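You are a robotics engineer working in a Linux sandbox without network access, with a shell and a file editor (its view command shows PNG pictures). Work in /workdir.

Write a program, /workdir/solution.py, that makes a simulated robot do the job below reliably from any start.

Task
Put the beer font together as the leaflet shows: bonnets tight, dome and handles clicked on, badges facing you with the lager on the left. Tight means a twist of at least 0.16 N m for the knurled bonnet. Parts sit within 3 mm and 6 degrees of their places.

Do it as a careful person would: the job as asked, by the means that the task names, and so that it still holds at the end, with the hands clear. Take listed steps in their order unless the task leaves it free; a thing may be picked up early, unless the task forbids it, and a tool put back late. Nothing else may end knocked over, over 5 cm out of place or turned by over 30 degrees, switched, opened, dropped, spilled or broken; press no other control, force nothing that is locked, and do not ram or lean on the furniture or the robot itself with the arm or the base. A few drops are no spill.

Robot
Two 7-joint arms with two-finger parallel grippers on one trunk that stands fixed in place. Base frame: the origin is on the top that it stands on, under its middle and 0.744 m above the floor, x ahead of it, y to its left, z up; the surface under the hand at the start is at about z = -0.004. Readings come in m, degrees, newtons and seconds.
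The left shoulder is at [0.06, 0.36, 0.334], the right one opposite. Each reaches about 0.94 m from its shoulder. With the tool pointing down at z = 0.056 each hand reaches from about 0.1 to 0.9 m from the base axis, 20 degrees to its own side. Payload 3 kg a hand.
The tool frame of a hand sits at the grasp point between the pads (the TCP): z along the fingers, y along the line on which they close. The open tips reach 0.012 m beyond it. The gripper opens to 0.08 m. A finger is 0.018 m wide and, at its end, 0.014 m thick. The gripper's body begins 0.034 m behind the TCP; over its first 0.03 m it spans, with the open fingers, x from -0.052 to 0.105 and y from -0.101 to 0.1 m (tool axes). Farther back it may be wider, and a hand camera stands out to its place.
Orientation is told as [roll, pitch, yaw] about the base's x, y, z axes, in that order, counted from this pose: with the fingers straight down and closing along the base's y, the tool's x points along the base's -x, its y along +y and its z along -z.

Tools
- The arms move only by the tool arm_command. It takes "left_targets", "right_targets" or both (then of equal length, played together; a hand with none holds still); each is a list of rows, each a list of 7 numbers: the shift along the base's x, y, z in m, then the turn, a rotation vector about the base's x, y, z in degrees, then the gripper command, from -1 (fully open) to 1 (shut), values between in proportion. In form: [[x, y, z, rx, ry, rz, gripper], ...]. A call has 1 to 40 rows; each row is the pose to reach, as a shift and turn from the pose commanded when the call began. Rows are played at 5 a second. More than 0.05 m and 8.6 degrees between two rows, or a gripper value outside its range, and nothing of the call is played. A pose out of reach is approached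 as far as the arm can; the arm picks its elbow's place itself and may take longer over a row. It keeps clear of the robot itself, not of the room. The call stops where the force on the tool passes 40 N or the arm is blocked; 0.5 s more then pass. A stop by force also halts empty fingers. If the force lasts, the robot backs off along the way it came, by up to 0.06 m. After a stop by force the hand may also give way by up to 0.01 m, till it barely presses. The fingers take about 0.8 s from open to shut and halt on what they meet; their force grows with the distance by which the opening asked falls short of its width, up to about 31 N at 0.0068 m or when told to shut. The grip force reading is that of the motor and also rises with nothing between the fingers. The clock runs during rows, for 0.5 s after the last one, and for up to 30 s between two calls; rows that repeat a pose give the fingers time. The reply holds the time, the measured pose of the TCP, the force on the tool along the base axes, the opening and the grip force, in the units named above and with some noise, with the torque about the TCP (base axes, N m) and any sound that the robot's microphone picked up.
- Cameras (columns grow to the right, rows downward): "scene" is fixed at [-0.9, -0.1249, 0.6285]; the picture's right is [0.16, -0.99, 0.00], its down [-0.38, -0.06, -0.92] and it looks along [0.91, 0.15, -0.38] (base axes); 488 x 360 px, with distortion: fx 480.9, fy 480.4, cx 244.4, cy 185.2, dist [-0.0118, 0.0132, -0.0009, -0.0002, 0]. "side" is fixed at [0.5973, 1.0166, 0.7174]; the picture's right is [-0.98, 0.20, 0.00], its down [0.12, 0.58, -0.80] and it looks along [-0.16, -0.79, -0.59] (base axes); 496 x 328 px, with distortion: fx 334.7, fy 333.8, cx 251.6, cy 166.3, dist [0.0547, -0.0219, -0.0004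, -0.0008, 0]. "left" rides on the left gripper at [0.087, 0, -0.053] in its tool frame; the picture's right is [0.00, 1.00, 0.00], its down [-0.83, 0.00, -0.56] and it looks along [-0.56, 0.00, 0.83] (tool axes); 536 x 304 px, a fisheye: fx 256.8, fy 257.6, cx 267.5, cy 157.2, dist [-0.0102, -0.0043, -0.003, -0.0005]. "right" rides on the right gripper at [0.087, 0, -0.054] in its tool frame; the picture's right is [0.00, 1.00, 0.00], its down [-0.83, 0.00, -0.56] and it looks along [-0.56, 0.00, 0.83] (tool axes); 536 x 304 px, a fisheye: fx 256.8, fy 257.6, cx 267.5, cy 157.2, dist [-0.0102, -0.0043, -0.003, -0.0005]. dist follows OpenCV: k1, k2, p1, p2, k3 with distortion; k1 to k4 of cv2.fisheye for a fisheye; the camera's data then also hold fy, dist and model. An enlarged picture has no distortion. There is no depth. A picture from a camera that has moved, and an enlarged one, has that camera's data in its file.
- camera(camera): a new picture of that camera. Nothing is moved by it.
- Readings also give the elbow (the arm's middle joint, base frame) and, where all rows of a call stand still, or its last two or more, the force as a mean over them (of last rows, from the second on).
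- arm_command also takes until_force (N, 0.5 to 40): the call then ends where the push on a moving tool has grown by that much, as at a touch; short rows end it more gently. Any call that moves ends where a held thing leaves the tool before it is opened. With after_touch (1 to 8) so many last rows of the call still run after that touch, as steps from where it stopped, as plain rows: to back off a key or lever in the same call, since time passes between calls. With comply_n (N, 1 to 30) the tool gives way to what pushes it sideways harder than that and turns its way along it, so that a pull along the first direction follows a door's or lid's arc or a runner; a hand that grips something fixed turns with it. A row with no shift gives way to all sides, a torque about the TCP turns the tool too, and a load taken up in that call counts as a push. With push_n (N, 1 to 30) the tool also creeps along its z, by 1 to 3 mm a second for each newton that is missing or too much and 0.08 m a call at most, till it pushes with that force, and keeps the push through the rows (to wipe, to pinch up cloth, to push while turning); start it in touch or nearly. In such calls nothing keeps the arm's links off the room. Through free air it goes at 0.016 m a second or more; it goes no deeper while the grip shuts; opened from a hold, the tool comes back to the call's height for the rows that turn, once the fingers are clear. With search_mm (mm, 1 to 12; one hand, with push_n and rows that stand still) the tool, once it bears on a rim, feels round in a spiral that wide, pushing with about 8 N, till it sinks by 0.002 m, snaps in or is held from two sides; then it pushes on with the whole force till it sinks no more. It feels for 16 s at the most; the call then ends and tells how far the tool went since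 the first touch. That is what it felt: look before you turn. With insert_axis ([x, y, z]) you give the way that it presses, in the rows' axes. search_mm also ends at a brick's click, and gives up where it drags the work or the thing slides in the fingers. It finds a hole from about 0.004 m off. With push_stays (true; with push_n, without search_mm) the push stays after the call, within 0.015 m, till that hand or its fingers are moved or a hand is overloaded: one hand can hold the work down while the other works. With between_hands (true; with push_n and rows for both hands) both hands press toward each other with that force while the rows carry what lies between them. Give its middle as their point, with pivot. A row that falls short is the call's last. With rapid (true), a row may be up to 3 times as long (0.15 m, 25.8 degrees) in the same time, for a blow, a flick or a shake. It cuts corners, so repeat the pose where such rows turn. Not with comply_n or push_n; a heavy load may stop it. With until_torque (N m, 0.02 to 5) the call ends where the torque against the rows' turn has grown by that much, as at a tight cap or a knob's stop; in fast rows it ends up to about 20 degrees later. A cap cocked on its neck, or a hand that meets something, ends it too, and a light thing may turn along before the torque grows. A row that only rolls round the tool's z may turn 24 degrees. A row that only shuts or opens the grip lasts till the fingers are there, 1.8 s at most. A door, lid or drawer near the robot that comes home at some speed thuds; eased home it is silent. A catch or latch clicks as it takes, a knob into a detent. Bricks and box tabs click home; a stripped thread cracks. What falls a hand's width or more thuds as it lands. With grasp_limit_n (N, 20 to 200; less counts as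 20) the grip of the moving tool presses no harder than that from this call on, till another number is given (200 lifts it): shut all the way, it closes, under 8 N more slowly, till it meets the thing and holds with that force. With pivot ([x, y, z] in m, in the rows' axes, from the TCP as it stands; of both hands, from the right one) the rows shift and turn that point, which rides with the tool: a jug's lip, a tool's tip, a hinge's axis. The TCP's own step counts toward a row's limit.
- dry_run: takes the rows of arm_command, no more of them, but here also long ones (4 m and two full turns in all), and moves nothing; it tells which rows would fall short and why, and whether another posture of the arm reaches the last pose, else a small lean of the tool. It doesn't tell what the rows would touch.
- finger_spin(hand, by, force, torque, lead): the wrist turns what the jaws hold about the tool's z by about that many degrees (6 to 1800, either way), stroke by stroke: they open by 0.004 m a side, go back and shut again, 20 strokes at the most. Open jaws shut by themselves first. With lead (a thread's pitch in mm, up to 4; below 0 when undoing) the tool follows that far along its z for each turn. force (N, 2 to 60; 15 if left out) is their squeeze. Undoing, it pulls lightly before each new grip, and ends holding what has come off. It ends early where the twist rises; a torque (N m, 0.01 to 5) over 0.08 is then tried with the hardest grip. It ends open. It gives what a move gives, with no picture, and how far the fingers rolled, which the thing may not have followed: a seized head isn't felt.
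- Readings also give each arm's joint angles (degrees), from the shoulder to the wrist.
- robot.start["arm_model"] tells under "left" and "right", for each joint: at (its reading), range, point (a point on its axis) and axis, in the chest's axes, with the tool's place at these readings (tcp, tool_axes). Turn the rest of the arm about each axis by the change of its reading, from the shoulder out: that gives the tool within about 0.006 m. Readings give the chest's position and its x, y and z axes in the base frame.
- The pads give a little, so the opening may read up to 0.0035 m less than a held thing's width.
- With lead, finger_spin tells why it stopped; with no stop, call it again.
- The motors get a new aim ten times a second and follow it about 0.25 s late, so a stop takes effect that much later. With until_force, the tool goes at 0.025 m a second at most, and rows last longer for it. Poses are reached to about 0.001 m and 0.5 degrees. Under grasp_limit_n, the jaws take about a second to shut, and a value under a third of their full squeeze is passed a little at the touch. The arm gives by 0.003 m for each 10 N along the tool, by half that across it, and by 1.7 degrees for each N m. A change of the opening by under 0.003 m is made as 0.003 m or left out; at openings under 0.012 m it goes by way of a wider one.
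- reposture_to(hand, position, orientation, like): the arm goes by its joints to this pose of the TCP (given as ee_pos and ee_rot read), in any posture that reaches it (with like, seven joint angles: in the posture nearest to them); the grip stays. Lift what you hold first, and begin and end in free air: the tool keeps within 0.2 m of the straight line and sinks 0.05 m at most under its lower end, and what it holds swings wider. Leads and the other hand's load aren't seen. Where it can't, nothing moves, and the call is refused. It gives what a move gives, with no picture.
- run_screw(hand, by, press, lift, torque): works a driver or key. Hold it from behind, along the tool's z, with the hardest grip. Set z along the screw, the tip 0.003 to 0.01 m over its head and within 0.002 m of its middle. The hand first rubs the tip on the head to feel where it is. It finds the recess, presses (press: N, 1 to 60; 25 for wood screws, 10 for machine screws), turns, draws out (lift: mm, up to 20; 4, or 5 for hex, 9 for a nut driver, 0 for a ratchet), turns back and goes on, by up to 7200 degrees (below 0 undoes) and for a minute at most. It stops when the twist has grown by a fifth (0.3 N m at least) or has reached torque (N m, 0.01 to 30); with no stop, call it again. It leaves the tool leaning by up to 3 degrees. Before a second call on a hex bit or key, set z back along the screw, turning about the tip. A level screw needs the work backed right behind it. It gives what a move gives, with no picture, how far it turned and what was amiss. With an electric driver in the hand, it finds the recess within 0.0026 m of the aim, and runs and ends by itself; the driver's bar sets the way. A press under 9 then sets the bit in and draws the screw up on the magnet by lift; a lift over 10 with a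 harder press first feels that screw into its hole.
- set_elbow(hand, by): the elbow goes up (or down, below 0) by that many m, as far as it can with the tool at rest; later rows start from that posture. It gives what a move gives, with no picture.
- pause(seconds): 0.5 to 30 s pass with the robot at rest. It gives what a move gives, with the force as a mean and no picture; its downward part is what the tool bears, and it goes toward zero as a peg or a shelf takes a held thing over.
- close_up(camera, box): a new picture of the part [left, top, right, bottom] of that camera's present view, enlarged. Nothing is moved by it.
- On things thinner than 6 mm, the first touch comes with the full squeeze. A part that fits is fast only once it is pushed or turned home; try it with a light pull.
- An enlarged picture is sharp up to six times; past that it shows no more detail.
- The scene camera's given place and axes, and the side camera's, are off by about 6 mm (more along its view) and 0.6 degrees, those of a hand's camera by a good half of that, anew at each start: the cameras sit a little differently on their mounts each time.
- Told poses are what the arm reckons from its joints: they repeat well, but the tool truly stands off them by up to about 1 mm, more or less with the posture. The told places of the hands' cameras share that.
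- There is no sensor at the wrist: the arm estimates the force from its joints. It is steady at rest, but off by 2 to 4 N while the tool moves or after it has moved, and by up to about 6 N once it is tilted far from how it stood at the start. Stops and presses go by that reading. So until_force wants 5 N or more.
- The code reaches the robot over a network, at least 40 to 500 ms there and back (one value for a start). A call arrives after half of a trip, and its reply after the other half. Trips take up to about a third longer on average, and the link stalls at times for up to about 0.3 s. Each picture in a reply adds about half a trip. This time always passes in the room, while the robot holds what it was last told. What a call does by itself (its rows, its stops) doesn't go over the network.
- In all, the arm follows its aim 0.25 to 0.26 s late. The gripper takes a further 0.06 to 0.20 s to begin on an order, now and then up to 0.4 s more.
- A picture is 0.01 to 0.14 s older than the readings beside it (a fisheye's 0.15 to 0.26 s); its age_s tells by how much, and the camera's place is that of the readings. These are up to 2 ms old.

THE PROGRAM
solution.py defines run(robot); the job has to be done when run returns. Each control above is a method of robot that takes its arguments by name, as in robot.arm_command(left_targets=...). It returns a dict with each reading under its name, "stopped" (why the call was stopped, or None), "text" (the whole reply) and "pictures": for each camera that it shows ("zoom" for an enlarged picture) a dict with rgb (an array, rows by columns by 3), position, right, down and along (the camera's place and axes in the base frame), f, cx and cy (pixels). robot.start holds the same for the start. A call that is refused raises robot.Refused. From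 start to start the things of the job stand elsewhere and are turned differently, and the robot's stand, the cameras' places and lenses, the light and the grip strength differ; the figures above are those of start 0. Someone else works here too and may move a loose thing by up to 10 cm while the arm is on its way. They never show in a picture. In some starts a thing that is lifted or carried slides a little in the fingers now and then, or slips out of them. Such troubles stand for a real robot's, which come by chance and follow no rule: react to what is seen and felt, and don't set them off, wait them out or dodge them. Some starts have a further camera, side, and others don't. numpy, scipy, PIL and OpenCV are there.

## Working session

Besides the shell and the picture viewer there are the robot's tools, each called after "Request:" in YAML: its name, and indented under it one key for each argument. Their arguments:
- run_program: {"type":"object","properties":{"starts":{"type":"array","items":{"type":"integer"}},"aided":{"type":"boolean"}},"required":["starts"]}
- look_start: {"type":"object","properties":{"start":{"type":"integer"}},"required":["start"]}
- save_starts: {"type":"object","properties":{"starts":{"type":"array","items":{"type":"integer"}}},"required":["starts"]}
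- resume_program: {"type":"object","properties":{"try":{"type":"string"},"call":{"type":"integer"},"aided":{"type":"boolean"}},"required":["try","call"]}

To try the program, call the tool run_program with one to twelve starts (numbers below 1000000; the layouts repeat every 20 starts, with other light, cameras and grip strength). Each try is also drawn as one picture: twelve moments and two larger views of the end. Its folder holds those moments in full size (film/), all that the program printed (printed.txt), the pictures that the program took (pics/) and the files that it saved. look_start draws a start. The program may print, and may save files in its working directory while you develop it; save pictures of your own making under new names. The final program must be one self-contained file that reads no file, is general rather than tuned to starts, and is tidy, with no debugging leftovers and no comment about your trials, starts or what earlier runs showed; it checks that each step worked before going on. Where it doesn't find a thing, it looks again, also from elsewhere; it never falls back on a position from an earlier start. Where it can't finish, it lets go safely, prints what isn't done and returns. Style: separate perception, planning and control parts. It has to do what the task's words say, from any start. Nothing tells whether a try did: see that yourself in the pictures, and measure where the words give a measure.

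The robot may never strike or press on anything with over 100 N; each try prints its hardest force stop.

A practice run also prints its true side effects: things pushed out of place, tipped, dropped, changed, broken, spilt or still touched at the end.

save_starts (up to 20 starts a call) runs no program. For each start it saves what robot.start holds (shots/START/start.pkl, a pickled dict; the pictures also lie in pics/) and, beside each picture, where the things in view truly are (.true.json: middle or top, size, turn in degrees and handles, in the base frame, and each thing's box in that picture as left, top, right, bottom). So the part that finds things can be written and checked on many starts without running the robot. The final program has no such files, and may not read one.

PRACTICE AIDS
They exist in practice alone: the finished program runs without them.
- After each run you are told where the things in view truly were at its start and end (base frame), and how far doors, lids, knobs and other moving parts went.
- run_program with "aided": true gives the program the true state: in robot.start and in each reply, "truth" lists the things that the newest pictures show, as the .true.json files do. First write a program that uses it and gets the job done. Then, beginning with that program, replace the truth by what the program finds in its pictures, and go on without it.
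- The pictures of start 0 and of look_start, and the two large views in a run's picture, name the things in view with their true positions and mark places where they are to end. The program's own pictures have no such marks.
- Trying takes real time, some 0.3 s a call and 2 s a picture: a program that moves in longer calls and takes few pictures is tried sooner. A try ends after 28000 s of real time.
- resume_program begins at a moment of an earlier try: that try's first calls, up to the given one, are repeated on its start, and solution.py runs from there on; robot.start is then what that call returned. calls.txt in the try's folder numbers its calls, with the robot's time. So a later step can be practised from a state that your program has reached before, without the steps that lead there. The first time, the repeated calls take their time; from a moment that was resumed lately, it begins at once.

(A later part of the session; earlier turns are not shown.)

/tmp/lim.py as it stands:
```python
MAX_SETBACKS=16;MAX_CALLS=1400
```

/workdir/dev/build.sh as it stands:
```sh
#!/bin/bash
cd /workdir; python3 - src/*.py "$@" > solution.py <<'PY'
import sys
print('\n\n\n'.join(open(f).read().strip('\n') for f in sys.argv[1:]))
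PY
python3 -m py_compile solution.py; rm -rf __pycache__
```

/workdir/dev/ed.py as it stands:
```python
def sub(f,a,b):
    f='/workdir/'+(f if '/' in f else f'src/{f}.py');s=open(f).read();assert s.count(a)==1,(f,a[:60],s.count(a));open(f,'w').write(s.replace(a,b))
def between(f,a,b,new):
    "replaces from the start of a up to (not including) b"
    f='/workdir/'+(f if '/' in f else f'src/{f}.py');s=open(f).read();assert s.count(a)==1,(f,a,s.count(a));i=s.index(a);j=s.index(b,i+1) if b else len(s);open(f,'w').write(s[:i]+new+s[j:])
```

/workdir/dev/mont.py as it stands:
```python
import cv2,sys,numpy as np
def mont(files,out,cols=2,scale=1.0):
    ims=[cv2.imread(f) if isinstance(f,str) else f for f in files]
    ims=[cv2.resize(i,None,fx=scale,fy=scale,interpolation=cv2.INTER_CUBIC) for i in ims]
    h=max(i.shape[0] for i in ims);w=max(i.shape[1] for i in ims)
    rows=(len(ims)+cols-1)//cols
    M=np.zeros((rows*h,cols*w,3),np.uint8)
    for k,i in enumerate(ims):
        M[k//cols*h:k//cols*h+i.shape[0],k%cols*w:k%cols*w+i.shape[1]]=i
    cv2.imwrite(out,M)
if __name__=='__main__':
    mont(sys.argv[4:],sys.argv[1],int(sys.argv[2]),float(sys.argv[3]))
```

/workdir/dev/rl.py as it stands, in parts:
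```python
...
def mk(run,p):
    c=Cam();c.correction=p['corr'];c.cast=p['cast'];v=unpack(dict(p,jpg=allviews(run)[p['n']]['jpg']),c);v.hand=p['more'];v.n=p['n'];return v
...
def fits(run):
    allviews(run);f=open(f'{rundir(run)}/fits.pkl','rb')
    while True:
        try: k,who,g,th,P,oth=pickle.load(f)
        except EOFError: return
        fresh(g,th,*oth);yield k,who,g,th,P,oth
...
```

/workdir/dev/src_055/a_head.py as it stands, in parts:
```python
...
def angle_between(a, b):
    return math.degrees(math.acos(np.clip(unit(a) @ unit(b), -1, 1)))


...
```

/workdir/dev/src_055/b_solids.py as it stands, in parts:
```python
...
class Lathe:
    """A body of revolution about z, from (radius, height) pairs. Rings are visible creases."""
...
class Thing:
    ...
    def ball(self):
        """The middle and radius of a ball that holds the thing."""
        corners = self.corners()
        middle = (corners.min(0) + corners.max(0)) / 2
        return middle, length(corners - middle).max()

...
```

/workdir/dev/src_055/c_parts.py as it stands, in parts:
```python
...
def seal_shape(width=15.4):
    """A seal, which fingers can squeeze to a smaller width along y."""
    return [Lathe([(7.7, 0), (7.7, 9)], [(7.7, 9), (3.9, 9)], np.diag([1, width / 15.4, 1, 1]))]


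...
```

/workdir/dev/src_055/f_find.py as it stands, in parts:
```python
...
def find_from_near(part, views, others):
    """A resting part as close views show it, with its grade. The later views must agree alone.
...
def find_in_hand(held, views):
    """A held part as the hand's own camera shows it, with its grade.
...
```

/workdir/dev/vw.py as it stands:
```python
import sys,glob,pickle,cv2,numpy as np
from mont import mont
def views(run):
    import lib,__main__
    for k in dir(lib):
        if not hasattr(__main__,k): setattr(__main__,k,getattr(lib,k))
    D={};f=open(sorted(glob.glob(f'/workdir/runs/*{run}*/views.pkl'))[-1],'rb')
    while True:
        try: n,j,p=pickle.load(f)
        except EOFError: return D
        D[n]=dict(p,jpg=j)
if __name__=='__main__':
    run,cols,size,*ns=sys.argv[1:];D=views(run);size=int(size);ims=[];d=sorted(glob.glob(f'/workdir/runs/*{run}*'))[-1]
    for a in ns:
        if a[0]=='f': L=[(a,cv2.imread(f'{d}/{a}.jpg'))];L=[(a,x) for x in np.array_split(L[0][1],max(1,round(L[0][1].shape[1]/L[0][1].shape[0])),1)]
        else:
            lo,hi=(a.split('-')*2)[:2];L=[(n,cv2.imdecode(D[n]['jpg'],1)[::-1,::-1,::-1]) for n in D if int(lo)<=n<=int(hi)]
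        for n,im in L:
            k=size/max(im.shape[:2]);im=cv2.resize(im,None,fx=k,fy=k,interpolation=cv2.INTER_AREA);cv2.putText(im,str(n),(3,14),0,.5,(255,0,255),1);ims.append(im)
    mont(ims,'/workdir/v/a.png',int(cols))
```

```bash
cd /workdir/dev; python3 - <<'E'
from ed import *
sub('c_parts','''    return [Lathe([(7.7, 0), (7.7, 9)], [(7.7, 9), (3.9, 9)], np.diag([1, width / 15.4, 1, 1]))]''','''    wall = [(7.7, 0), (7.7, 9)]
    return [Lathe(wall, wall + [(3.9, 0), (3.9, 9)], np.diag([1, width / 15.4, 1, 1]))]''')
E
cat > t2.py <<'E'
from rl import *
import lib,__main__
for k in dir(lib):
    if not hasattr(__main__,k): setattr(__main__,k,getattr(lib,k))
for run in ['061_start151','061_start153','061_start157']:
    for k,w,g,th,P,oth in fits(run):
        if g.kind=='seal' and w in('check_load','inspect'):
            V=[mk(run,p) for p in P]
            s,t=find_in_hand(g,V) if w=='check_load' else find_from_near(g,V,oth)
            print(run,k,w,round(s,2),((t.ball()[0]-th.ball()[0])*1e3).round(2),round(angle_between(t.axis,th.axis),1))
E
timeout 500 python3 t2.py; cd ..; for r in runs/0[456]*; do awk -v r=${r#runs/} '/^STEP/{s=1} s&&/^SEEK/&&!/seal/{print r, $0}' $r/log.txt; done | grep -v '060_\|054_start132' | sed -E 's/\.0,/,/g; s/ [0-9]+s$//' | tail -60
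```

```text
061_start151 11 inspect 0.78 [-0.16 -0.09  0.27] 2.5
061_start151 12 check_load 0.62 [0.01 0.   0.  ] 0.0
061_start151 14 check_load 0.57 [ 0.01  0.   -0.  ] 0.1
061_start151 27 inspect 0.81 [-0.01  0.01  0.01] 0.1
061_start151 28 check_load 0.55 [0. 0. 0.] 0.0
061_start151 30 check_load 0.49 [-0.02  0.01  0.  ] 0.0
061_start153 11 inspect 0.8 [ 0.01 -0.01 -0.02] 0.1
061_start153 12 check_load 0.62 [-0.13  0.05  0.14] 0.1
061_start153 14 check_load 0.53 [-0.02 -0.   -0.  ] 0.0
061_start153 29 inspect 0.79 [-0.05 -0.03 -0.05] 0.1
061_start153 30 check_load 0.53 [-0.    0.01  0.  ] 0.0
061_start153 32 check_load 0.55 [-0. -0. -0.] 0.0
061_start157 14 inspect 0.78 [ 0.03 -0.02 -0.03] 0.3
061_start157 15 check_load 0.55 [-0.01  0.01  0.01] 0.1
061_start157 17 check_load 0.42 [ 0.01  0.01 -0.02] 0.1
061_start157 30 inspect 0.81 [0.07 0.02 0.07] 0.1
061_start157 31 check_load 0.55 [-0.01  0.01 -0.  ] 0.0
061_start157 33 check_load 0.5 [-0.01 -0.   -0.  ] 0.0
050_start111 SEEK piston 8 [(0.02, [440, 1, 21.0], -1.0)]
050_start111 SEEK piston 24 [(0.16, [1, 596, 2.0], 0.07)]
050_start111 SEEK piston 8 [(0.02, [355, 106, 23.0], -0.11)]
050_start111 SEEK piston 8 [(0.05, [287, 229, 20.0], -1.0)]
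050_start111 SEEK piston 8 [(0.01, [570, -132, -5.0], -0.02)]
050_start111 SEEK piston 8 [(0.02, [531, 126, 14.0], -1.0)]
050_start111 SEEK piston 8 [(0.07, [-50, 115, 5.0], -0.08)]
050_start111 SEEK piston 8 [(0.01, [432, -187, 25.0], 1.0)]
050_start111 SEEK piston 8 [(0.16, [69, 274, 18.0], -1.0)]
050_start111 SEEK piston 8 [(0.01, [618, -356, 5.0], -0.07)]
050_start111 SEEK piston 8 [(0.17, [67, -275, 16.0], -1.0)]
050_start111 SEEK piston 8 [(0.03, [158, 463, 15.0], 1.0)]
050_start111 SEEK piston 8 [(0.12, [570, 578, -3.0], -0.08)]
050_start111 SEEK piston 0 []
050_start111 SEEK piston 8 [(0.03, [192, -508, 2.0], -0.01)]
050_start111 SEEK piston 8 [(0.04, [443, -518, -4.0], 0.08)]
050_start111 SEEK piston 0 []
050_start111 SEEK piston 8 [(0.08, [279, 181, 31.0], 0.01)]
050_start111 SEEK piston 24 [(0.14, [4, 621, 2.0], -0.09)]
050_start111 SEEK piston 8 [(0.02, [671, -138, -3.0], -0.05)]
050_start111 SEEK piston 8 [(0.05, [446, 8, 4.0], -0.28)]
050_start111 SEEK piston 8 [(0.17, [555, 119, -3.0], -0.1)]
050_start111 SEEK piston 8 [(0.05, [296, 307, 16.0], -1.0)]
050_start111 SEEK piston 8 [(0.01, [659, -243, -4.0], -0.07)]
050_start111 SEEK piston 8 [(0.03, [424, -168, 11.0], -0.01)]
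050_start111 SEEK piston 8 [(0.11, [-49, 129, 4.0], -0.01)]
050_start111 SEEK piston 8 [(0.17, [69, 275, 17.0], -1.0)]
050_start111 SEEK piston 8 [(0.12, [570, 578, -3.0], -0.07)]
050_start111 SEEK piston 8 [(0.03, [299, 344, 15.0], 1.0)]
050_start111 SEEK piston 8 [(0.17, [68, -274, 16.0], -1.0)]
050_start111 SEEK piston 0 []
050_start111 SEEK piston 8 [(0.04, [443, -519, -3.0], 0.07)]
050_start111 SEEK piston 8 [(0.02, [281, -521, -2.0], -0.12)]
050_start111 SEEK piston 0 []
050_start115 SEEK grid 8 [(0.54, [198, -274, 1.0], 1.0)]
050_start116 SEEK bonnet 8 [(0.52, [499, 370, 6.0], 1.0)]
050_start117 SEEK grid 8 [(0.6, [133, 164, 5.0], 1.0)]
054_start121 SEEK tray 8 [(0.39, [229, 177, 6.0], 1.0)]
054_start126 SEEK grid 8 [(0.46, [428, -66, 6.0], 1.0)]
054_start127 SEEK piston 8 [(0.7, [146, -230, 5.0], -0.17)]
054_start140 SEEK bonnet 8 [(0.47, [472, 36, 3.0], 1.0)]
055_start122 SEEK handle 8 [(0.62, [368, -230, 18.0], 0.05)]
055_start131 SEEK handle 8 [(0.67, [490, -166, 5.0], 0.06)]
055_start131 SEEK handle 8 [(0.62, [469, -235, 5.0], 0.06)]
055_start133 SEEK grid 8 [(0.51, [161, -26, -0.0], 1.0)]
055_start152 SEEK bonnet 8 [(0.48, [396, 198, 1.0], 1.0)]
055_start152 SEEK handle 8 [(0.58, [456, -269, 5.0], 0.06)]
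056_start138 SEEK handle 8 [(0.65, [523, -163, 2.0], 0.06)]
056_start141 SEEK tray 8 [(0.3, [169, 102, 11.0], 1.0)]
056_start141 SEEK tray 24 [(0.2, [168, 101, 8.0], 1.0)]
056_start141 SEEK tray 8 [(0.37, [170, 106, 9.0], 1.0)]
056_start141 SEEK grid 8 [(0.53, [159, -138, 4.0], 1.0)]
056_start141 SEEK handle 8 [(0.54, [554, -254, 8.0], 0.06)]
059_start143 SEEK grid 8 [(0.62, [209, -217, 3.0], 1.0)]
059_start144 SEEK tray 8 [(0.4, [163, 110, -3.0], 1.0)]
059_start145 SEEK bonnet 8 [(0.35, [492, -66, 0.0], 1.0)]
059_start148 SEEK bonnet 8 [(0.65, [269, 112, 6.0], 1.0)]
059_start149 SEEK dome 8 [(0.65, [380, 158, 7.0], 1.0)]
059_start160 SEEK bonnet 8 [(0.46, [399, 45, 4.0], 1.0)]
061_start158 SEEK grid 8 [(0.46, [209, -224, -1.0], 1.0)]awk: fatal: cannot open file `runs/044_start100/log.txt' for reading: No such file or directory
awk: fatal: cannot open file `runs/044_start101/log.txt' for reading: No such file or directory
awk: fatal: cannot open file `runs/044_start96/log.txt' for reading: No such file or directory
awk: fatal: cannot open file `runs/044_start97/log.txt' for reading: No such file or directory
awk: fatal: cannot open file `runs/044_start98/log.txt' for reading: No such file or directory
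awk: fatal: cannot open file `runs/044_start99/log.txt' for reading: No such file or directory
awk: fatal: cannot open file `runs/045_start7/log.txt' for reading: No such file or directory
```

```bash
cd /workdir; rm dev/t1.py dev/t2.py; dev/build.sh /tmp/lim.py dev/dbg.py
```

```text
(no output)
```

Request:
run_program:
  starts: [161,162,163,164,165,166,167,168,169,170]

```text
start 161: the program ran to its end; ended at 1241 s after 689 calls; force stops 0; side effects: none; picture: runs/062_start161/film.png
truly, at the start (base frame, m): steel drip tray middle [0.173, 0.13, 0.008], turned 39.0 degrees; black drip grid middle [0.141, -0.191, 0.006], turned -77.0 degrees; red seat seal middle [0.315, -0.163, 0.0], turned -138.0 degrees; white piston middle [0.244, -0.33, 0.021], turned -67.0 degrees; yellow lager badge middle [0.339, -0.252, 0.035], turned -89.0 degrees; red seat seal middle [0.35, 0.136, 0.0], turned 55.0 degrees; white piston middle [0.38, -0.288, 0.031], turned 22.0 degrees; green cider badge middle [0.341, -0.354, 0.035], turned -89.0 degrees; knurled bonnet middle [0.397, 0.141, 0.003], turned -150.0 degrees; black tap handle middle [0.444, -0.155, 0.008], turned 123.0 degrees; knurled bonnet middle [0.426, 0.213, 0.003], turned -95.0 degrees; black tap handle middle [0.496, -0.315, 0.008], turned -77.0 degrees; copper dome cap middle [0.246, 0.325, 0.01], turned -54.0 degrees; font leaflet middle [0.587, 0.245, 0.133], turned -94.0 degrees; pillar candle middle [0.933, -0.093, 0.169], turned 91.0 degrees
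truly, at the end (base frame, m): steel drip tray middle [0.287, -0.034, 0.014], turned -89.0 degrees; black drip grid middle [0.286, -0.033, 0.029], turned 91.0 degrees; red seat seal middle [0.317, -0.096, 0.19], turned -37.0 degrees; white piston middle [0.317, -0.096, 0.22], turned 10.0 degrees; yellow lager badge middle [0.391, 0.03, 0.24], turned -89.0 degrees; red seat seal middle [0.315, 0.03, 0.19], turned 117.0 degrees; white piston middle [0.315, 0.03, 0.22], turned -15.0 degrees; green cider badge middle [0.393, -0.095, 0.24], turned -89.0 degrees; knurled bonnet middle [0.317, -0.096, 0.209], turned -165.0 degrees; black tap handle middle [0.317, -0.096, 0.263], turned -77.0 degrees; knurled bonnet middle [0.315, 0.03, 0.209], turned 170.0 degrees; black tap handle middle [0.315, 0.03, 0.263], turned 101.0 degrees; copper dome cap middle [0.393, -0.032, 0.241], turned 18.0 degrees
drip tray: done
drip grid: done
left seal: done
left piston: done
left bonnet: done
right seal: done
right piston: done
right bonnet: done
dome: done
lager badge: done
cider badge: done
left handle: done
right handle: done
The font is put together.

start 162: the program ran to its end; ended at 1068 s after 576 calls; force stops 0; side effects: none; picture: runs/062_start162/film.png
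truly, at the start (base frame, m): steel drip tray middle [0.254, 0.193, 0.006], turned 29.0 degrees; black drip grid middle [0.077, -0.166, 0.004], turned -147.0 degrees; red seat seal middle [0.249, -0.138, -0.002], turned -51.0 degrees; white piston middle [0.494, -0.423, 0.02], turned -18.0 degrees; yellow lager badge middle [0.332, -0.225, 0.035], turned -97.0 degrees; red seat seal middle [0.151, -0.051, -0.002], turned 80.0 degrees; white piston middle [0.38, -0.462, 0.02], turned -117.0 degrees; green cider badge middle [0.319, -0.331, 0.035], turned -97.0 degrees; knurled bonnet middle [0.407, 0.155, 0.002], turned 32.0 degrees; black tap handle middle [0.381, -0.204, 0.017], turned 97.0 degrees; knurled bonnet middle [0.416, 0.246, 0.002], turned 171.0 degrees; black tap handle middle [0.458, -0.262, 0.011], turned -56.0 degrees; copper dome cap middle [0.395, 0.364, 0.009], turned -143.0 degrees; font leaflet middle [0.623, 0.321, 0.125], turned -98.0 degrees
truly, at the end (base frame, m): steel drip tray middle [0.307, -0.004, 0.013], turned -96.0 degrees; black drip grid middle [0.307, -0.004, 0.029], turned -97.0 degrees; red seat seal middle [0.332, -0.075, 0.198], turned 73.0 degrees; white piston middle [0.347, 0.059, 0.23], turned 166.0 degrees; yellow lager badge middle [0.427, 0.048, 0.252], turned -97.0 degrees; white piston middle [0.332, -0.074, 0.23], turned -41.0 degrees; green cider badge middle [0.411, -0.083, 0.252], turned -96.0 degrees; knurled bonnet middle [0.331, -0.074, 0.219], turned 14.0 degrees; black tap handle middle [0.332, -0.074, 0.277], turned -55.0 degrees; knurled bonnet middle [0.347, 0.059, 0.219], turned 80.0 degrees; black tap handle middle [0.347, 0.06, 0.277], turned -165.0 degrees; copper dome cap middle [0.419, -0.017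, 0.253], turned 91.0 degrees
drip tray: done
drip grid: done
left seal: done
left piston: done
left bonnet: done
right seal: done
right piston: done
right bonnet: done
dome: done
lager badge: done
cider badge: done
left handle: done
right handle: done
The font is put together.

start 163: the program ran to its end; ended at 2802 s after 1271 calls; force stops 1, the hardest at 40 N; side effects: none; picture: runs/062_start163/film.png
truly, at the start (base frame, m): steel drip tray middle [0.407, 0.444, 0.007], turned -85.0 degrees; black drip grid middle [0.208, -0.219, 0.004], turned 64.0 degrees; red seat seal middle [0.513, 0.38, -0.001], turned -108.0 degrees; white piston middle [0.542, -0.129, 0.02], turned -25.0 degrees; yellow lager badge middle [0.347, -0.077, 0.035], turned -94.0 degrees; red seat seal middle [0.169, 0.443, -0.001], turned -108.0 degrees; white piston middle [0.474, -0.277, 0.02], turned 170.0 degrees; green cider badge middle [0.339, -0.183, 0.035], turned -94.0 degrees; knurled bonnet middle [0.56, 0.106, 0.002], turned 68.0 degrees; black tap handle middle [0.497, -0.031, 0.006], turned -48.0 degrees; knurled bonnet middle [0.407, 0.289, 0.002], turned 44.0 degrees; black tap handle middle [0.469, -0.14, 0.012], turned -63.0 degrees; copper dome cap middle [0.298, 0.295, 0.009], turned -71.0 degrees; font leaflet middle [0.654, 0.486, 0.126], turned -94.0 degrees; pillar candle middle [0.944, -0.104, 0.162], turned 86.0 degrees
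truly, at the end (base frame, m): steel drip tray middle [0.313, 0.142, 0.013], turned 86.0 degrees; black drip grid middle [0.313, 0.143, 0.029], turned -94.0 degrees; red seat seal middle [0.349, 0.207, 0.202], turned 161.0 degrees; white piston middle [0.348, 0.207, 0.238], turned 25.0 degrees; yellow lager badge middle [0.347, -0.077, 0.035], turned -94.0 degrees; red seat seal middle [0.169, 0.443, -0.001], turned -108.0 degrees; white piston middle [0.474, -0.277, 0.02], turned 170.0 degrees; green cider badge middle [0.339, -0.183, 0.035], turned -94.0 degrees; knurled bonnet middle [0.348, 0.207, 0.226], turned -153.0 degrees; black tap handle middle [0.497, -0.031, 0.006], turned -48.0 degrees; knurled bonnet middle [0.408, 0.288, 0.002], turned 65.0 degrees; black tap handle middle [0.469, -0.14, 0.012], turned -63.0 degrees; copper dome cap middle [0.298, 0.295, 0.009], turned -71.0 degrees; font leaflet middle [0.654, 0.486, 0.126], turned -94.0 degrees
drip tray: done
drip grid: done
left seal: done
left bonnet: the left bonnet does not go in
left bonnet: the left bonnet does not go in
left bonnet: the left bonnet does not go in
left bonnet: the left bonnet does not go in
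left bonnet: the left bonnet does not go in
left bonnet: the left bonnet does not go in
left bonnet: the left bonnet does not go in
left bonnet: the left bonnet does not go in
left bonnet: the left bonnet does not go in
left bonnet: the left bonnet does not go in
left bonnet: the bonnet has shifted too far in the fingers
left bonnet: the left bonnet does not go in
left bonnet: the left bonnet is not in its place
left bonnet: the left bonnet does not go in
left bonnet: the left bonnet does not go in
left bonnet: the left bonnet does not go in

start 164: the program ran to its end; ended at 1576 s after 826 calls; force stops 0; side effects: none; picture: runs/062_start164/film.png
truly, at the start (base frame, m): steel drip tray middle [0.144, 0.191, 0.001], turned 92.0 degrees; black drip grid middle [0.157, -0.225, -0.001], turned 0.0 degrees; red seat seal middle [0.137, 0.005, -0.006], turned 86.0 degrees; white piston middle [0.513, -0.027, 0.014], turned -157.0 degrees; yellow lager badge middle [0.303, -0.187, 0.027], turned -96.0 degrees; red seat seal middle [0.341, 0.299, -0.006], turned 44.0 degrees; white piston middle [0.445, -0.032, 0.014], turned -147.0 degrees; green cider badge middle [0.294, -0.28, 0.027], turned -96.0 degrees; knurled bonnet middle [0.534, 0.025, -0.003], turned 91.0 degrees; black tap handle middle [0.256, 0.018, 0.007], turned -3.0 degrees; knurled bonnet middle [0.402, 0.328, -0.003], turned -90.0 degrees; black tap handle middle [0.432, -0.183, 0.001], turned -20.0 degrees; copper dome cap middle [0.388, 0.215, 0.003], turned -32.0 degrees; pillar candle middle [0.895, -0.222, 0.152], turned 84.0 degrees; pillar candle middle [0.908, -0.093, 0.162], turned 84.0 degrees; pillar candle middle [0.883, -0.352, 0.143], turned 84.0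 degrees
truly, at the end (base frame, m): steel drip tray middle [0.277, 0.04, 0.007], turned -96.0 degrees; black drip grid middle [0.276, 0.039, 0.021], turned 84.0 degrees; red seat seal middle [0.298, -0.021, 0.169], turned 135.0 degrees; white piston middle [0.31, 0.095, 0.196], turned 29.0 degrees; yellow lager badge middle [0.38, 0.088, 0.215], turned -96.0 degrees; red seat seal middle [0.31, 0.095, 0.169], turned 55.0 degrees; white piston middle [0.298, -0.02, 0.196], turned 69.0 degrees; green cider badge middle [0.368, -0.028, 0.215], turned -95.0 degrees; knurled bonnet middle [0.298, -0.021, 0.187], turned -49.0 degrees; black tap handle middle [0.31, 0.095, 0.237], turned 99.0 degrees; knurled bonnet middle [0.31, 0.095, 0.187], turned -144.0 degrees; black tap handle middle [0.298, -0.02, 0.237], turned -61.0 degrees; copper dome cap middle [0.374, 0.03, 0.216], turned -98.0 degrees
drip tray: the drip tray does not go in
drip tray: done
drip grid: done
left seal: done
left piston: done
left bonnet: done
right seal: done
right piston: done
right bonnet: done
dome: done
lager badge: done
cider badge: done
left handle: done
right handle: stopped in row 4 (left hand): the held thing left the tool; the commanded pose is now the measured one
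right handle: done
The font is put together.

start 165: the program ran to its end; ended at 1388 s after 753 calls; force stops 0; side effects: none; picture: runs/062_start165/film.png
truly, at the start (base frame, m): steel drip tray middle [0.244, 0.148, 0.005], turned -85.0 degrees; black drip grid middle [0.229, -0.409, 0.003], turned 143.0 degrees; red seat seal middle [0.391, 0.085, -0.002], turned -41.0 degrees; white piston middle [0.33, -0.285, 0.001], turned 100.0 degrees; yellow lager badge middle [0.394, -0.336, 0.033], turned -84.0 degrees; red seat seal middle [0.194, -0.057, -0.002], turned -9.0 degrees; white piston middle [0.277, -0.282, 0.001], turned -26.0 degrees; green cider badge middle [0.405, -0.436, 0.033], turned -84.0 degrees; knurled bonnet middle [0.553, -0.028, 0.001], turned -158.0 degrees; black tap handle middle [0.549, -0.291, 0.005], turned -16.0 degrees; knurled bonnet middle [0.383, 0.176, 0.001], turned 132.0 degrees; black tap handle middle [0.566, -0.374, 0.005], turned 26.0 degrees; copper dome cap middle [0.37, 0.272, 0.007], turned 86.0 degrees; font leaflet middle [0.585, 0.237, 0.124], turned -89.0 degrees
truly, at the end (base frame, m): steel drip tray middle [0.32, -0.124, 0.011], turned -84.0 degrees; black drip grid middle [0.32, -0.123, 0.027], turned -84.0 degrees; red seat seal middle [0.343, -0.058, 0.185], turned -1.0 degrees; white piston middle [0.343, -0.058, 0.214], turned -135.0 degrees; yellow lager badge middle [0.418, -0.049, 0.234], turned -83.0 degrees; red seat seal middle [0.357, -0.182, 0.185], turned -153.0 degrees; white piston middle [0.357, -0.182, 0.214], turned 161.0 degrees; green cider badge middle [0.431, -0.172, 0.234], turned -83.0 degrees; knurled bonnet middle [0.357, -0.181, 0.204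], turned 53.0 degrees; black tap handle middle [0.357, -0.182, 0.257], turned -82.0 degrees; knurled bonnet middle [0.343, -0.058, 0.204], turned 122.0 degrees; black tap handle middle [0.343, -0.058, 0.258], turned 124.0 degrees; copper dome cap middle [0.424, -0.111, 0.235], turned -138.0 degrees
drip tray: done
drip grid: stopped in row 4 (left hand): the held thing left the tool; the commanded pose is now the measured one
drip grid: done
left seal: done
left piston: done
left bonnet: done
right seal: done
right piston: done
right bonnet: done
dome: done
lager badge: done
cider badge: done
left handle: done
right handle: done
The font is put together.

start 166: the program ran to its end; ended at 1512 s after 738 calls; force stops 0; side effects: none; picture: runs/062_start166/film.png
truly, at the start (base frame, m): steel drip tray middle [0.405, 0.386, 0.009], turned 101.0 degrees; black drip grid middle [-0.071, 0.127, 0.007], turned -151.0 degrees; red seat seal middle [0.196, 0.314, 0.001], turned -131.0 degrees; white piston middle [0.165, 0.119, 0.029], turned -141.0 degrees; yellow lager badge middle [0.133, -0.005, 0.038], turned -142.0 degrees; red seat seal middle [0.61, 0.204, 0.001], turned 152.0 degrees; white piston middle [0.159, 0.061, 0.023], turned 151.0 degrees; green cider badge middle [0.05, -0.07, 0.038], turned -142.0 degrees; knurled bonnet middle [0.501, 0.009, 0.004], turned -70.0 degrees; black tap handle middle [0.272, -0.112, 0.008], turned 179.0 degrees; knurled bonnet middle [0.486, 0.239, 0.004], turned -68.0 degrees; black tap handle middle [0.182, -0.198, 0.008], turned 119.0 degrees; copper dome cap middle [0.632, 0.294, 0.011], turned 83.0 degrees; font leaflet middle [0.767, 0.142, 0.123], turned -143.0 degrees
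truly, at the end (base frame, m): steel drip tray middle [0.273, 0.169, 0.015], turned 38.0 degrees; black drip grid middle [0.273, 0.169, 0.031], turned -141.0 degrees; red seat seal middle [0.24, 0.103, 0.198], turned 156.0 degrees; white piston middle [0.344, 0.185, 0.23], turned 178.0 degrees; yellow lager badge middle [0.393, 0.122, 0.251], turned -142.0 degrees; red seat seal middle [0.344, 0.185, 0.198], turned 137.0 degrees; white piston middle [0.24, 0.103, 0.23], turned 44.0 degrees; green cider badge middle [0.289, 0.041, 0.251], turned -142.0 degrees; knurled bonnet middle [0.344, 0.185, 0.219], turned -95.0 degrees; black tap handle middle [0.344, 0.185, 0.275], turned 152.0 degrees; knurled bonnet middle [0.24, 0.103, 0.219], turned 29.0 degrees; black tap handle middle [0.24, 0.103, 0.275], turned -82.0 degrees; copper dome cap middle [0.341, 0.082, 0.252], turned 33.0 degrees; lighter button middle [0.199, -1.068, 0.151], slid to -0.0 (shut 0.0, open 0.003); gas lighter middle [0.221, -1.052, 0.132], turned 38.0 degrees
truly, parts that move: lighter button slides from 0 (shut) to 3 (open) mm: -0 at the start, -0 to -0 on the way, -0 at the end
drip tray: done
drip grid: done
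left seal: done
left piston: done
left bonnet: done
right seal: the seal is not where it was
right seal: done
right piston: done
right bonnet: done
dome: done
lager badge: done
cider badge: done
left handle: done
right handle: done
The font is put together.

start 167: the program ran to its end; ended at 2688 s after 1143 calls; force stops 0; side effects: none; picture: runs/062_start167/film.png
truly, at the start (base frame, m): steel drip tray middle [0.484, 0.401, 0.011], turned -180.0 degrees; black drip grid middle [-0.127, 0.113, 0.009], turned -157.0 degrees; red seat seal middle [0.145, 0.257, 0.003], turned -25.0 degrees; white piston middle [0.277, -0.212, 0.025], turned -170.0 degrees; yellow lager badge middle [0.08, -0.059, 0.04], turned -130.0 degrees; red seat seal middle [0.086, 0.24, 0.003], turned -125.0 degrees; white piston middle [0.139, -0.215, 0.006], turned -127.0 degrees; green cider badge middle [0.012, -0.14, 0.04], turned -130.0 degrees; knurled bonnet middle [0.335, 0.312, 0.007], turned -75.0 degrees; black tap handle middle [0.262, -0.183, 0.011], turned -53.0 degrees; knurled bonnet middle [0.406, 0.188, 0.007], turned -84.0 degrees; black tap handle middle [0.162, -0.131, 0.019], turned -84.0 degrees; copper dome cap middle [0.279, 0.416, 0.013], turned -23.0 degrees; pillar candle middle [0.632, -0.331, 0.17], turned 50.0 degrees; pillar candle middle [0.548, -0.431, 0.162], turned 50.0 degrees; font leaflet middle [0.641, 0.178, 0.126], turned -130.0 degrees
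truly, at the end (base frame, m): steel drip tray middle [0.182, 0.139, 0.018], turned -130.0 degrees; black drip grid middle [0.181, 0.14, 0.033], turned -130.0 degrees; red seat seal middle [0.164, 0.069, 0.199], turned 161.0 degrees; white piston middle [0.248, 0.169, 0.23], turned -163.0 degrees; yellow lager badge middle [0.308, 0.118, 0.251], turned -130.0 degrees; red seat seal middle [0.248, 0.169, 0.199], turned 140.0 degrees; white piston middle [0.164, 0.069, 0.23], turned -116.0 degrees; green cider badge middle [0.223, 0.018, 0.251], turned -130.0 degrees; knurled bonnet middle [0.248, 0.169, 0.219], turned -65.0 degrees; black tap handle middle [0.248, 0.169, 0.275], turned -155.0 degrees; knurled bonnet middle [0.164, 0.069, 0.219], turned -76.0 degrees; black tap handle middle [0.164, 0.069, 0.275], turned -117.0 degrees; copper dome cap middle [0.266, 0.068, 0.252], turned -153.0 degrees; sausage middle [-0.007, -1.102, 0.135]; lighter button middle [0.361, -1.087, 0.154], slid to -0.0 (shut 0.0, open 0.003)
truly, parts that move: lighter button slides from 0 (shut) to 3 (open) mm: -0 at the start, -0 to -0 on the way, -0 at the end
drip tray: the seal is not where it was
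drip tray: stopped (right hand): the held thing left the tool; the commanded pose is now the measured one
drip tray: done
drip grid: the right arm finds no way
drip grid: the left arm finds no way
drip grid: stopped (left hand): the held thing left the tool; the commanded pose is now the measured one
drip grid: the right arm finds no way
drip grid: done
left seal: done
left piston: done
left bonnet: done
right seal: done
right piston: the piston lies otherwise than it seemed
right piston: done
right bonnet: done
dome: the left arm falls short
dome: done
lager badge: done
cider badge: done
left handle: done
right handle: done
The font is put together.

start 168: the program ran to its end; ended at 1418 s after 665 calls; force stops 0; side effects: none; picture: runs/062_start168/film.png
truly, at the start (base frame, m): steel drip tray middle [0.143, 0.115, 0.009], turned -13.0 degrees; black drip grid middle [0.214, -0.406, 0.007], turned -164.0 degrees; red seat seal middle [0.244, -0.087, 0.002], turned -150.0 degrees; white piston middle [0.527, -0.195, 0.021], turned 54.0 degrees; yellow lager badge middle [0.395, -0.289, 0.034], turned -84.0 degrees; white piston middle [0.584, -0.353, 0.021], turned 52.0 degrees; green cider badge middle [0.405, -0.382, 0.034], turned -84.0 degrees; knurled bonnet middle [0.282, 0.113, 0.005], turned 166.0 degrees; black tap handle middle [0.507, -0.145, 0.008], turned 105.0 degrees; knurled bonnet middle [0.426, 0.201, 0.005], turned -112.0 degrees; black tap handle middle [0.54, -0.246, 0.008], turned 22.0 degrees; copper dome cap middle [0.316, 0.273, 0.011], turned 99.0 degrees; font leaflet middle [0.591, 0.333, 0.125], turned -84.0 degrees
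truly, at the end (base frame, m): steel drip tray middle [0.323, -0.072, 0.014], turned 96.0 degrees; black drip grid middle [0.323, -0.072, 0.028], turned 97.0 degrees; red seat seal middle [0.344, -0.011, 0.176], turned 177.0 degrees; white piston middle [0.357, -0.127, 0.203], turned -35.0 degrees; yellow lager badge middle [0.413, -0.004, 0.222], turned -84.0 degrees; white piston middle [0.344, -0.011, 0.203], turned -45.0 degrees; green cider badge middle [0.426, -0.12, 0.222], turned -84.0 degrees; knurled bonnet middle [0.344, -0.011, 0.194], turned 161.0 degrees; black tap handle middle [0.357, -0.127, 0.243], turned -5.0 degrees; knurled bonnet middle [0.357, -0.127, 0.194], turned 75.0 degrees; black tap handle middle [0.344, -0.011, 0.243], turned 157.0 degrees; copper dome cap middle [0.42, -0.062, 0.223], turned 36.0 degrees
drip tray: done
drip grid: done
left seal: done
left piston: done
left bonnet: done
right seal: done
right piston: done
right bonnet: done
dome: done
lager badge: done
cider badge: stopped in row 4 (right hand): the held thing left the tool; the commanded pose is now the measured one
cider badge: done
left handle: done
right handle: done
The font is put together.

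start 169: the program ran to its end; ended at 1239 s after 658 calls; force stops 0; side effects: none; picture: runs/062_start169/film.png
truly, at the start (base frame, m): steel drip tray middle [0.086, 0.193, 0.006], turned -3.0 degrees; black drip grid middle [0.111, -0.199, 0.004], turned 139.0 degrees; red seat seal middle [0.148, -0.035, -0.001], turned 24.0 degrees; white piston middle [0.517, -0.125, 0.018], turned 33.0 degrees; yellow lager badge middle [0.356, -0.247, 0.031], turned -86.0 degrees; red seat seal middle [0.179, 0.02, -0.001], turned 49.0 degrees; white piston middle [0.329, -0.527, 0.018], turned -123.0 degrees; green cider badge middle [0.363, -0.341, 0.031], turned -86.0 degrees; knurled bonnet middle [0.521, 0.076, 0.002], turned 95.0 degrees; black tap handle middle [0.494, -0.197, 0.006], turned -81.0 degrees; knurled bonnet middle [0.397, 0.176, 0.002], turned -92.0 degrees; black tap handle middle [0.423, -0.261, 0.038], turned -86.0 degrees; copper dome cap middle [0.295, 0.166, 0.008], turned -128.0 degrees; pillar candle middle [0.937, -0.053, 0.171], turned 94.0 degrees; font leaflet middle [0.565, 0.367, 0.118], turned -87.0 degrees
truly, at the end (base frame, m): steel drip tray middle [0.292, -0.028, 0.012], turned -86.0 degrees; black drip grid middle [0.292, -0.027, 0.026], turned -86.0 degrees; red seat seal middle [0.315, 0.032, 0.174], turned -172.0 degrees; white piston middle [0.315, 0.032, 0.202], turned 63.0 degrees; yellow lager badge middle [0.385, 0.037, 0.22], turned -86.0 degrees; red seat seal middle [0.323, -0.084, 0.174], turned -70.0 degrees; white piston middle [0.324, -0.084, 0.201], turned -50.0 degrees; green cider badge middle [0.394, -0.079, 0.22], turned -86.0 degrees; knurled bonnet middle [0.324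, -0.084, 0.192], turned -72.0 degrees; black tap handle middle [0.324, -0.084, 0.242], turned -153.0 degrees; knurled bonnet middle [0.315, 0.032, 0.192], turned -30.0 degrees; black tap handle middle [0.316, 0.032, 0.242], turned 138.0 degrees; copper dome cap middle [0.39, -0.021, 0.221], turned -54.0 degrees
drip tray: done
drip grid: done
left seal: done
left piston: done
left bonnet: done
right seal: done
right piston: done
right bonnet: stopped in row 4 (left hand): the held thing left the tool; the commanded pose is now the measured one
right bonnet: done
dome: done
lager badge: done
cider badge: done
left handle: done
right handle: done
The font is put together.

start 170: the program ran to its end; ended at 1317 s after 677 calls; force stops 0; side effects: none; picture: runs/062_start170/film.png
truly, at the start (base frame, m): steel drip tray middle [0.099, 0.172, 0.01], turned -13.0 degrees; black drip grid middle [0.218, -0.286, 0.008], turned -90.0 degrees; red seat seal middle [0.321, 0.148, 0.003], turned -73.0 degrees; white piston middle [0.577, -0.146, 0.024], turned 44.0 degrees; yellow lager badge middle [0.371, -0.199, 0.039], turned -87.0 degrees; red seat seal middle [0.235, 0.016, 0.003], turned -92.0 degrees; white piston middle [0.345, -0.036, 0.012], turned -5.0 degrees; green cider badge middle [0.377, -0.304, 0.039], turned -87.0 degrees; knurled bonnet middle [0.479, 0.156, 0.006], turned 179.0 degrees; black tap handle middle [0.382, -0.089, 0.016], turned 133.0 degrees; knurled bonnet middle [0.404, 0.264, 0.006], turned -17.0 degrees; black tap handle middle [0.46, -0.111, 0.01], turned -104.0 degrees; copper dome cap middle [0.237, 0.375, 0.013], turned 12.0 degrees; font leaflet middle [0.609, 0.307, 0.125], turned -86.0 degrees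; pillar candle middle [0.966, -0.148, 0.164], turned 93.0 degrees; pillar candle middle [0.959, -0.019, 0.173], turned 93.0 degrees
truly, at the end (base frame, m): steel drip tray middle [0.308, 0.016, 0.017], turned 93.0 degrees; black drip grid middle [0.308, 0.016, 0.033], turned 93.0 degrees; red seat seal middle [0.344, -0.049, 0.199], turned 139.0 degrees; white piston middle [0.337, 0.082, 0.23], turned 7.0 degrees; yellow lager badge middle [0.416, 0.087, 0.251], turned -88.0 degrees; red seat seal middle [0.337, 0.083, 0.199], turned -68.0 degrees; white piston middle [0.344, -0.048, 0.23], turned 12.0 degrees; green cider badge middle [0.423, -0.044, 0.251], turned -87.0 degrees; knurled bonnet middle [0.344, -0.048, 0.219], turned -19.0 degrees; black tap handle middle [0.344, -0.048, 0.275], turned -162.0 degrees; knurled bonnet middle [0.337, 0.082, 0.219], turned -175.0 degrees; black tap handle middle [0.338, 0.083, 0.276], turned -157.0 degrees; copper dome cap middle [0.42, 0.022, 0.252], turned 98.0 degrees
drip tray: the tray is not where it was
drip tray: done
drip grid: done
left seal: done
left piston: done
left bonnet: done
right seal: done
right piston: done
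right bonnet: done
dome: done
lager badge: done
cider badge: done
left handle: done
right handle: done
The font is put together.
```

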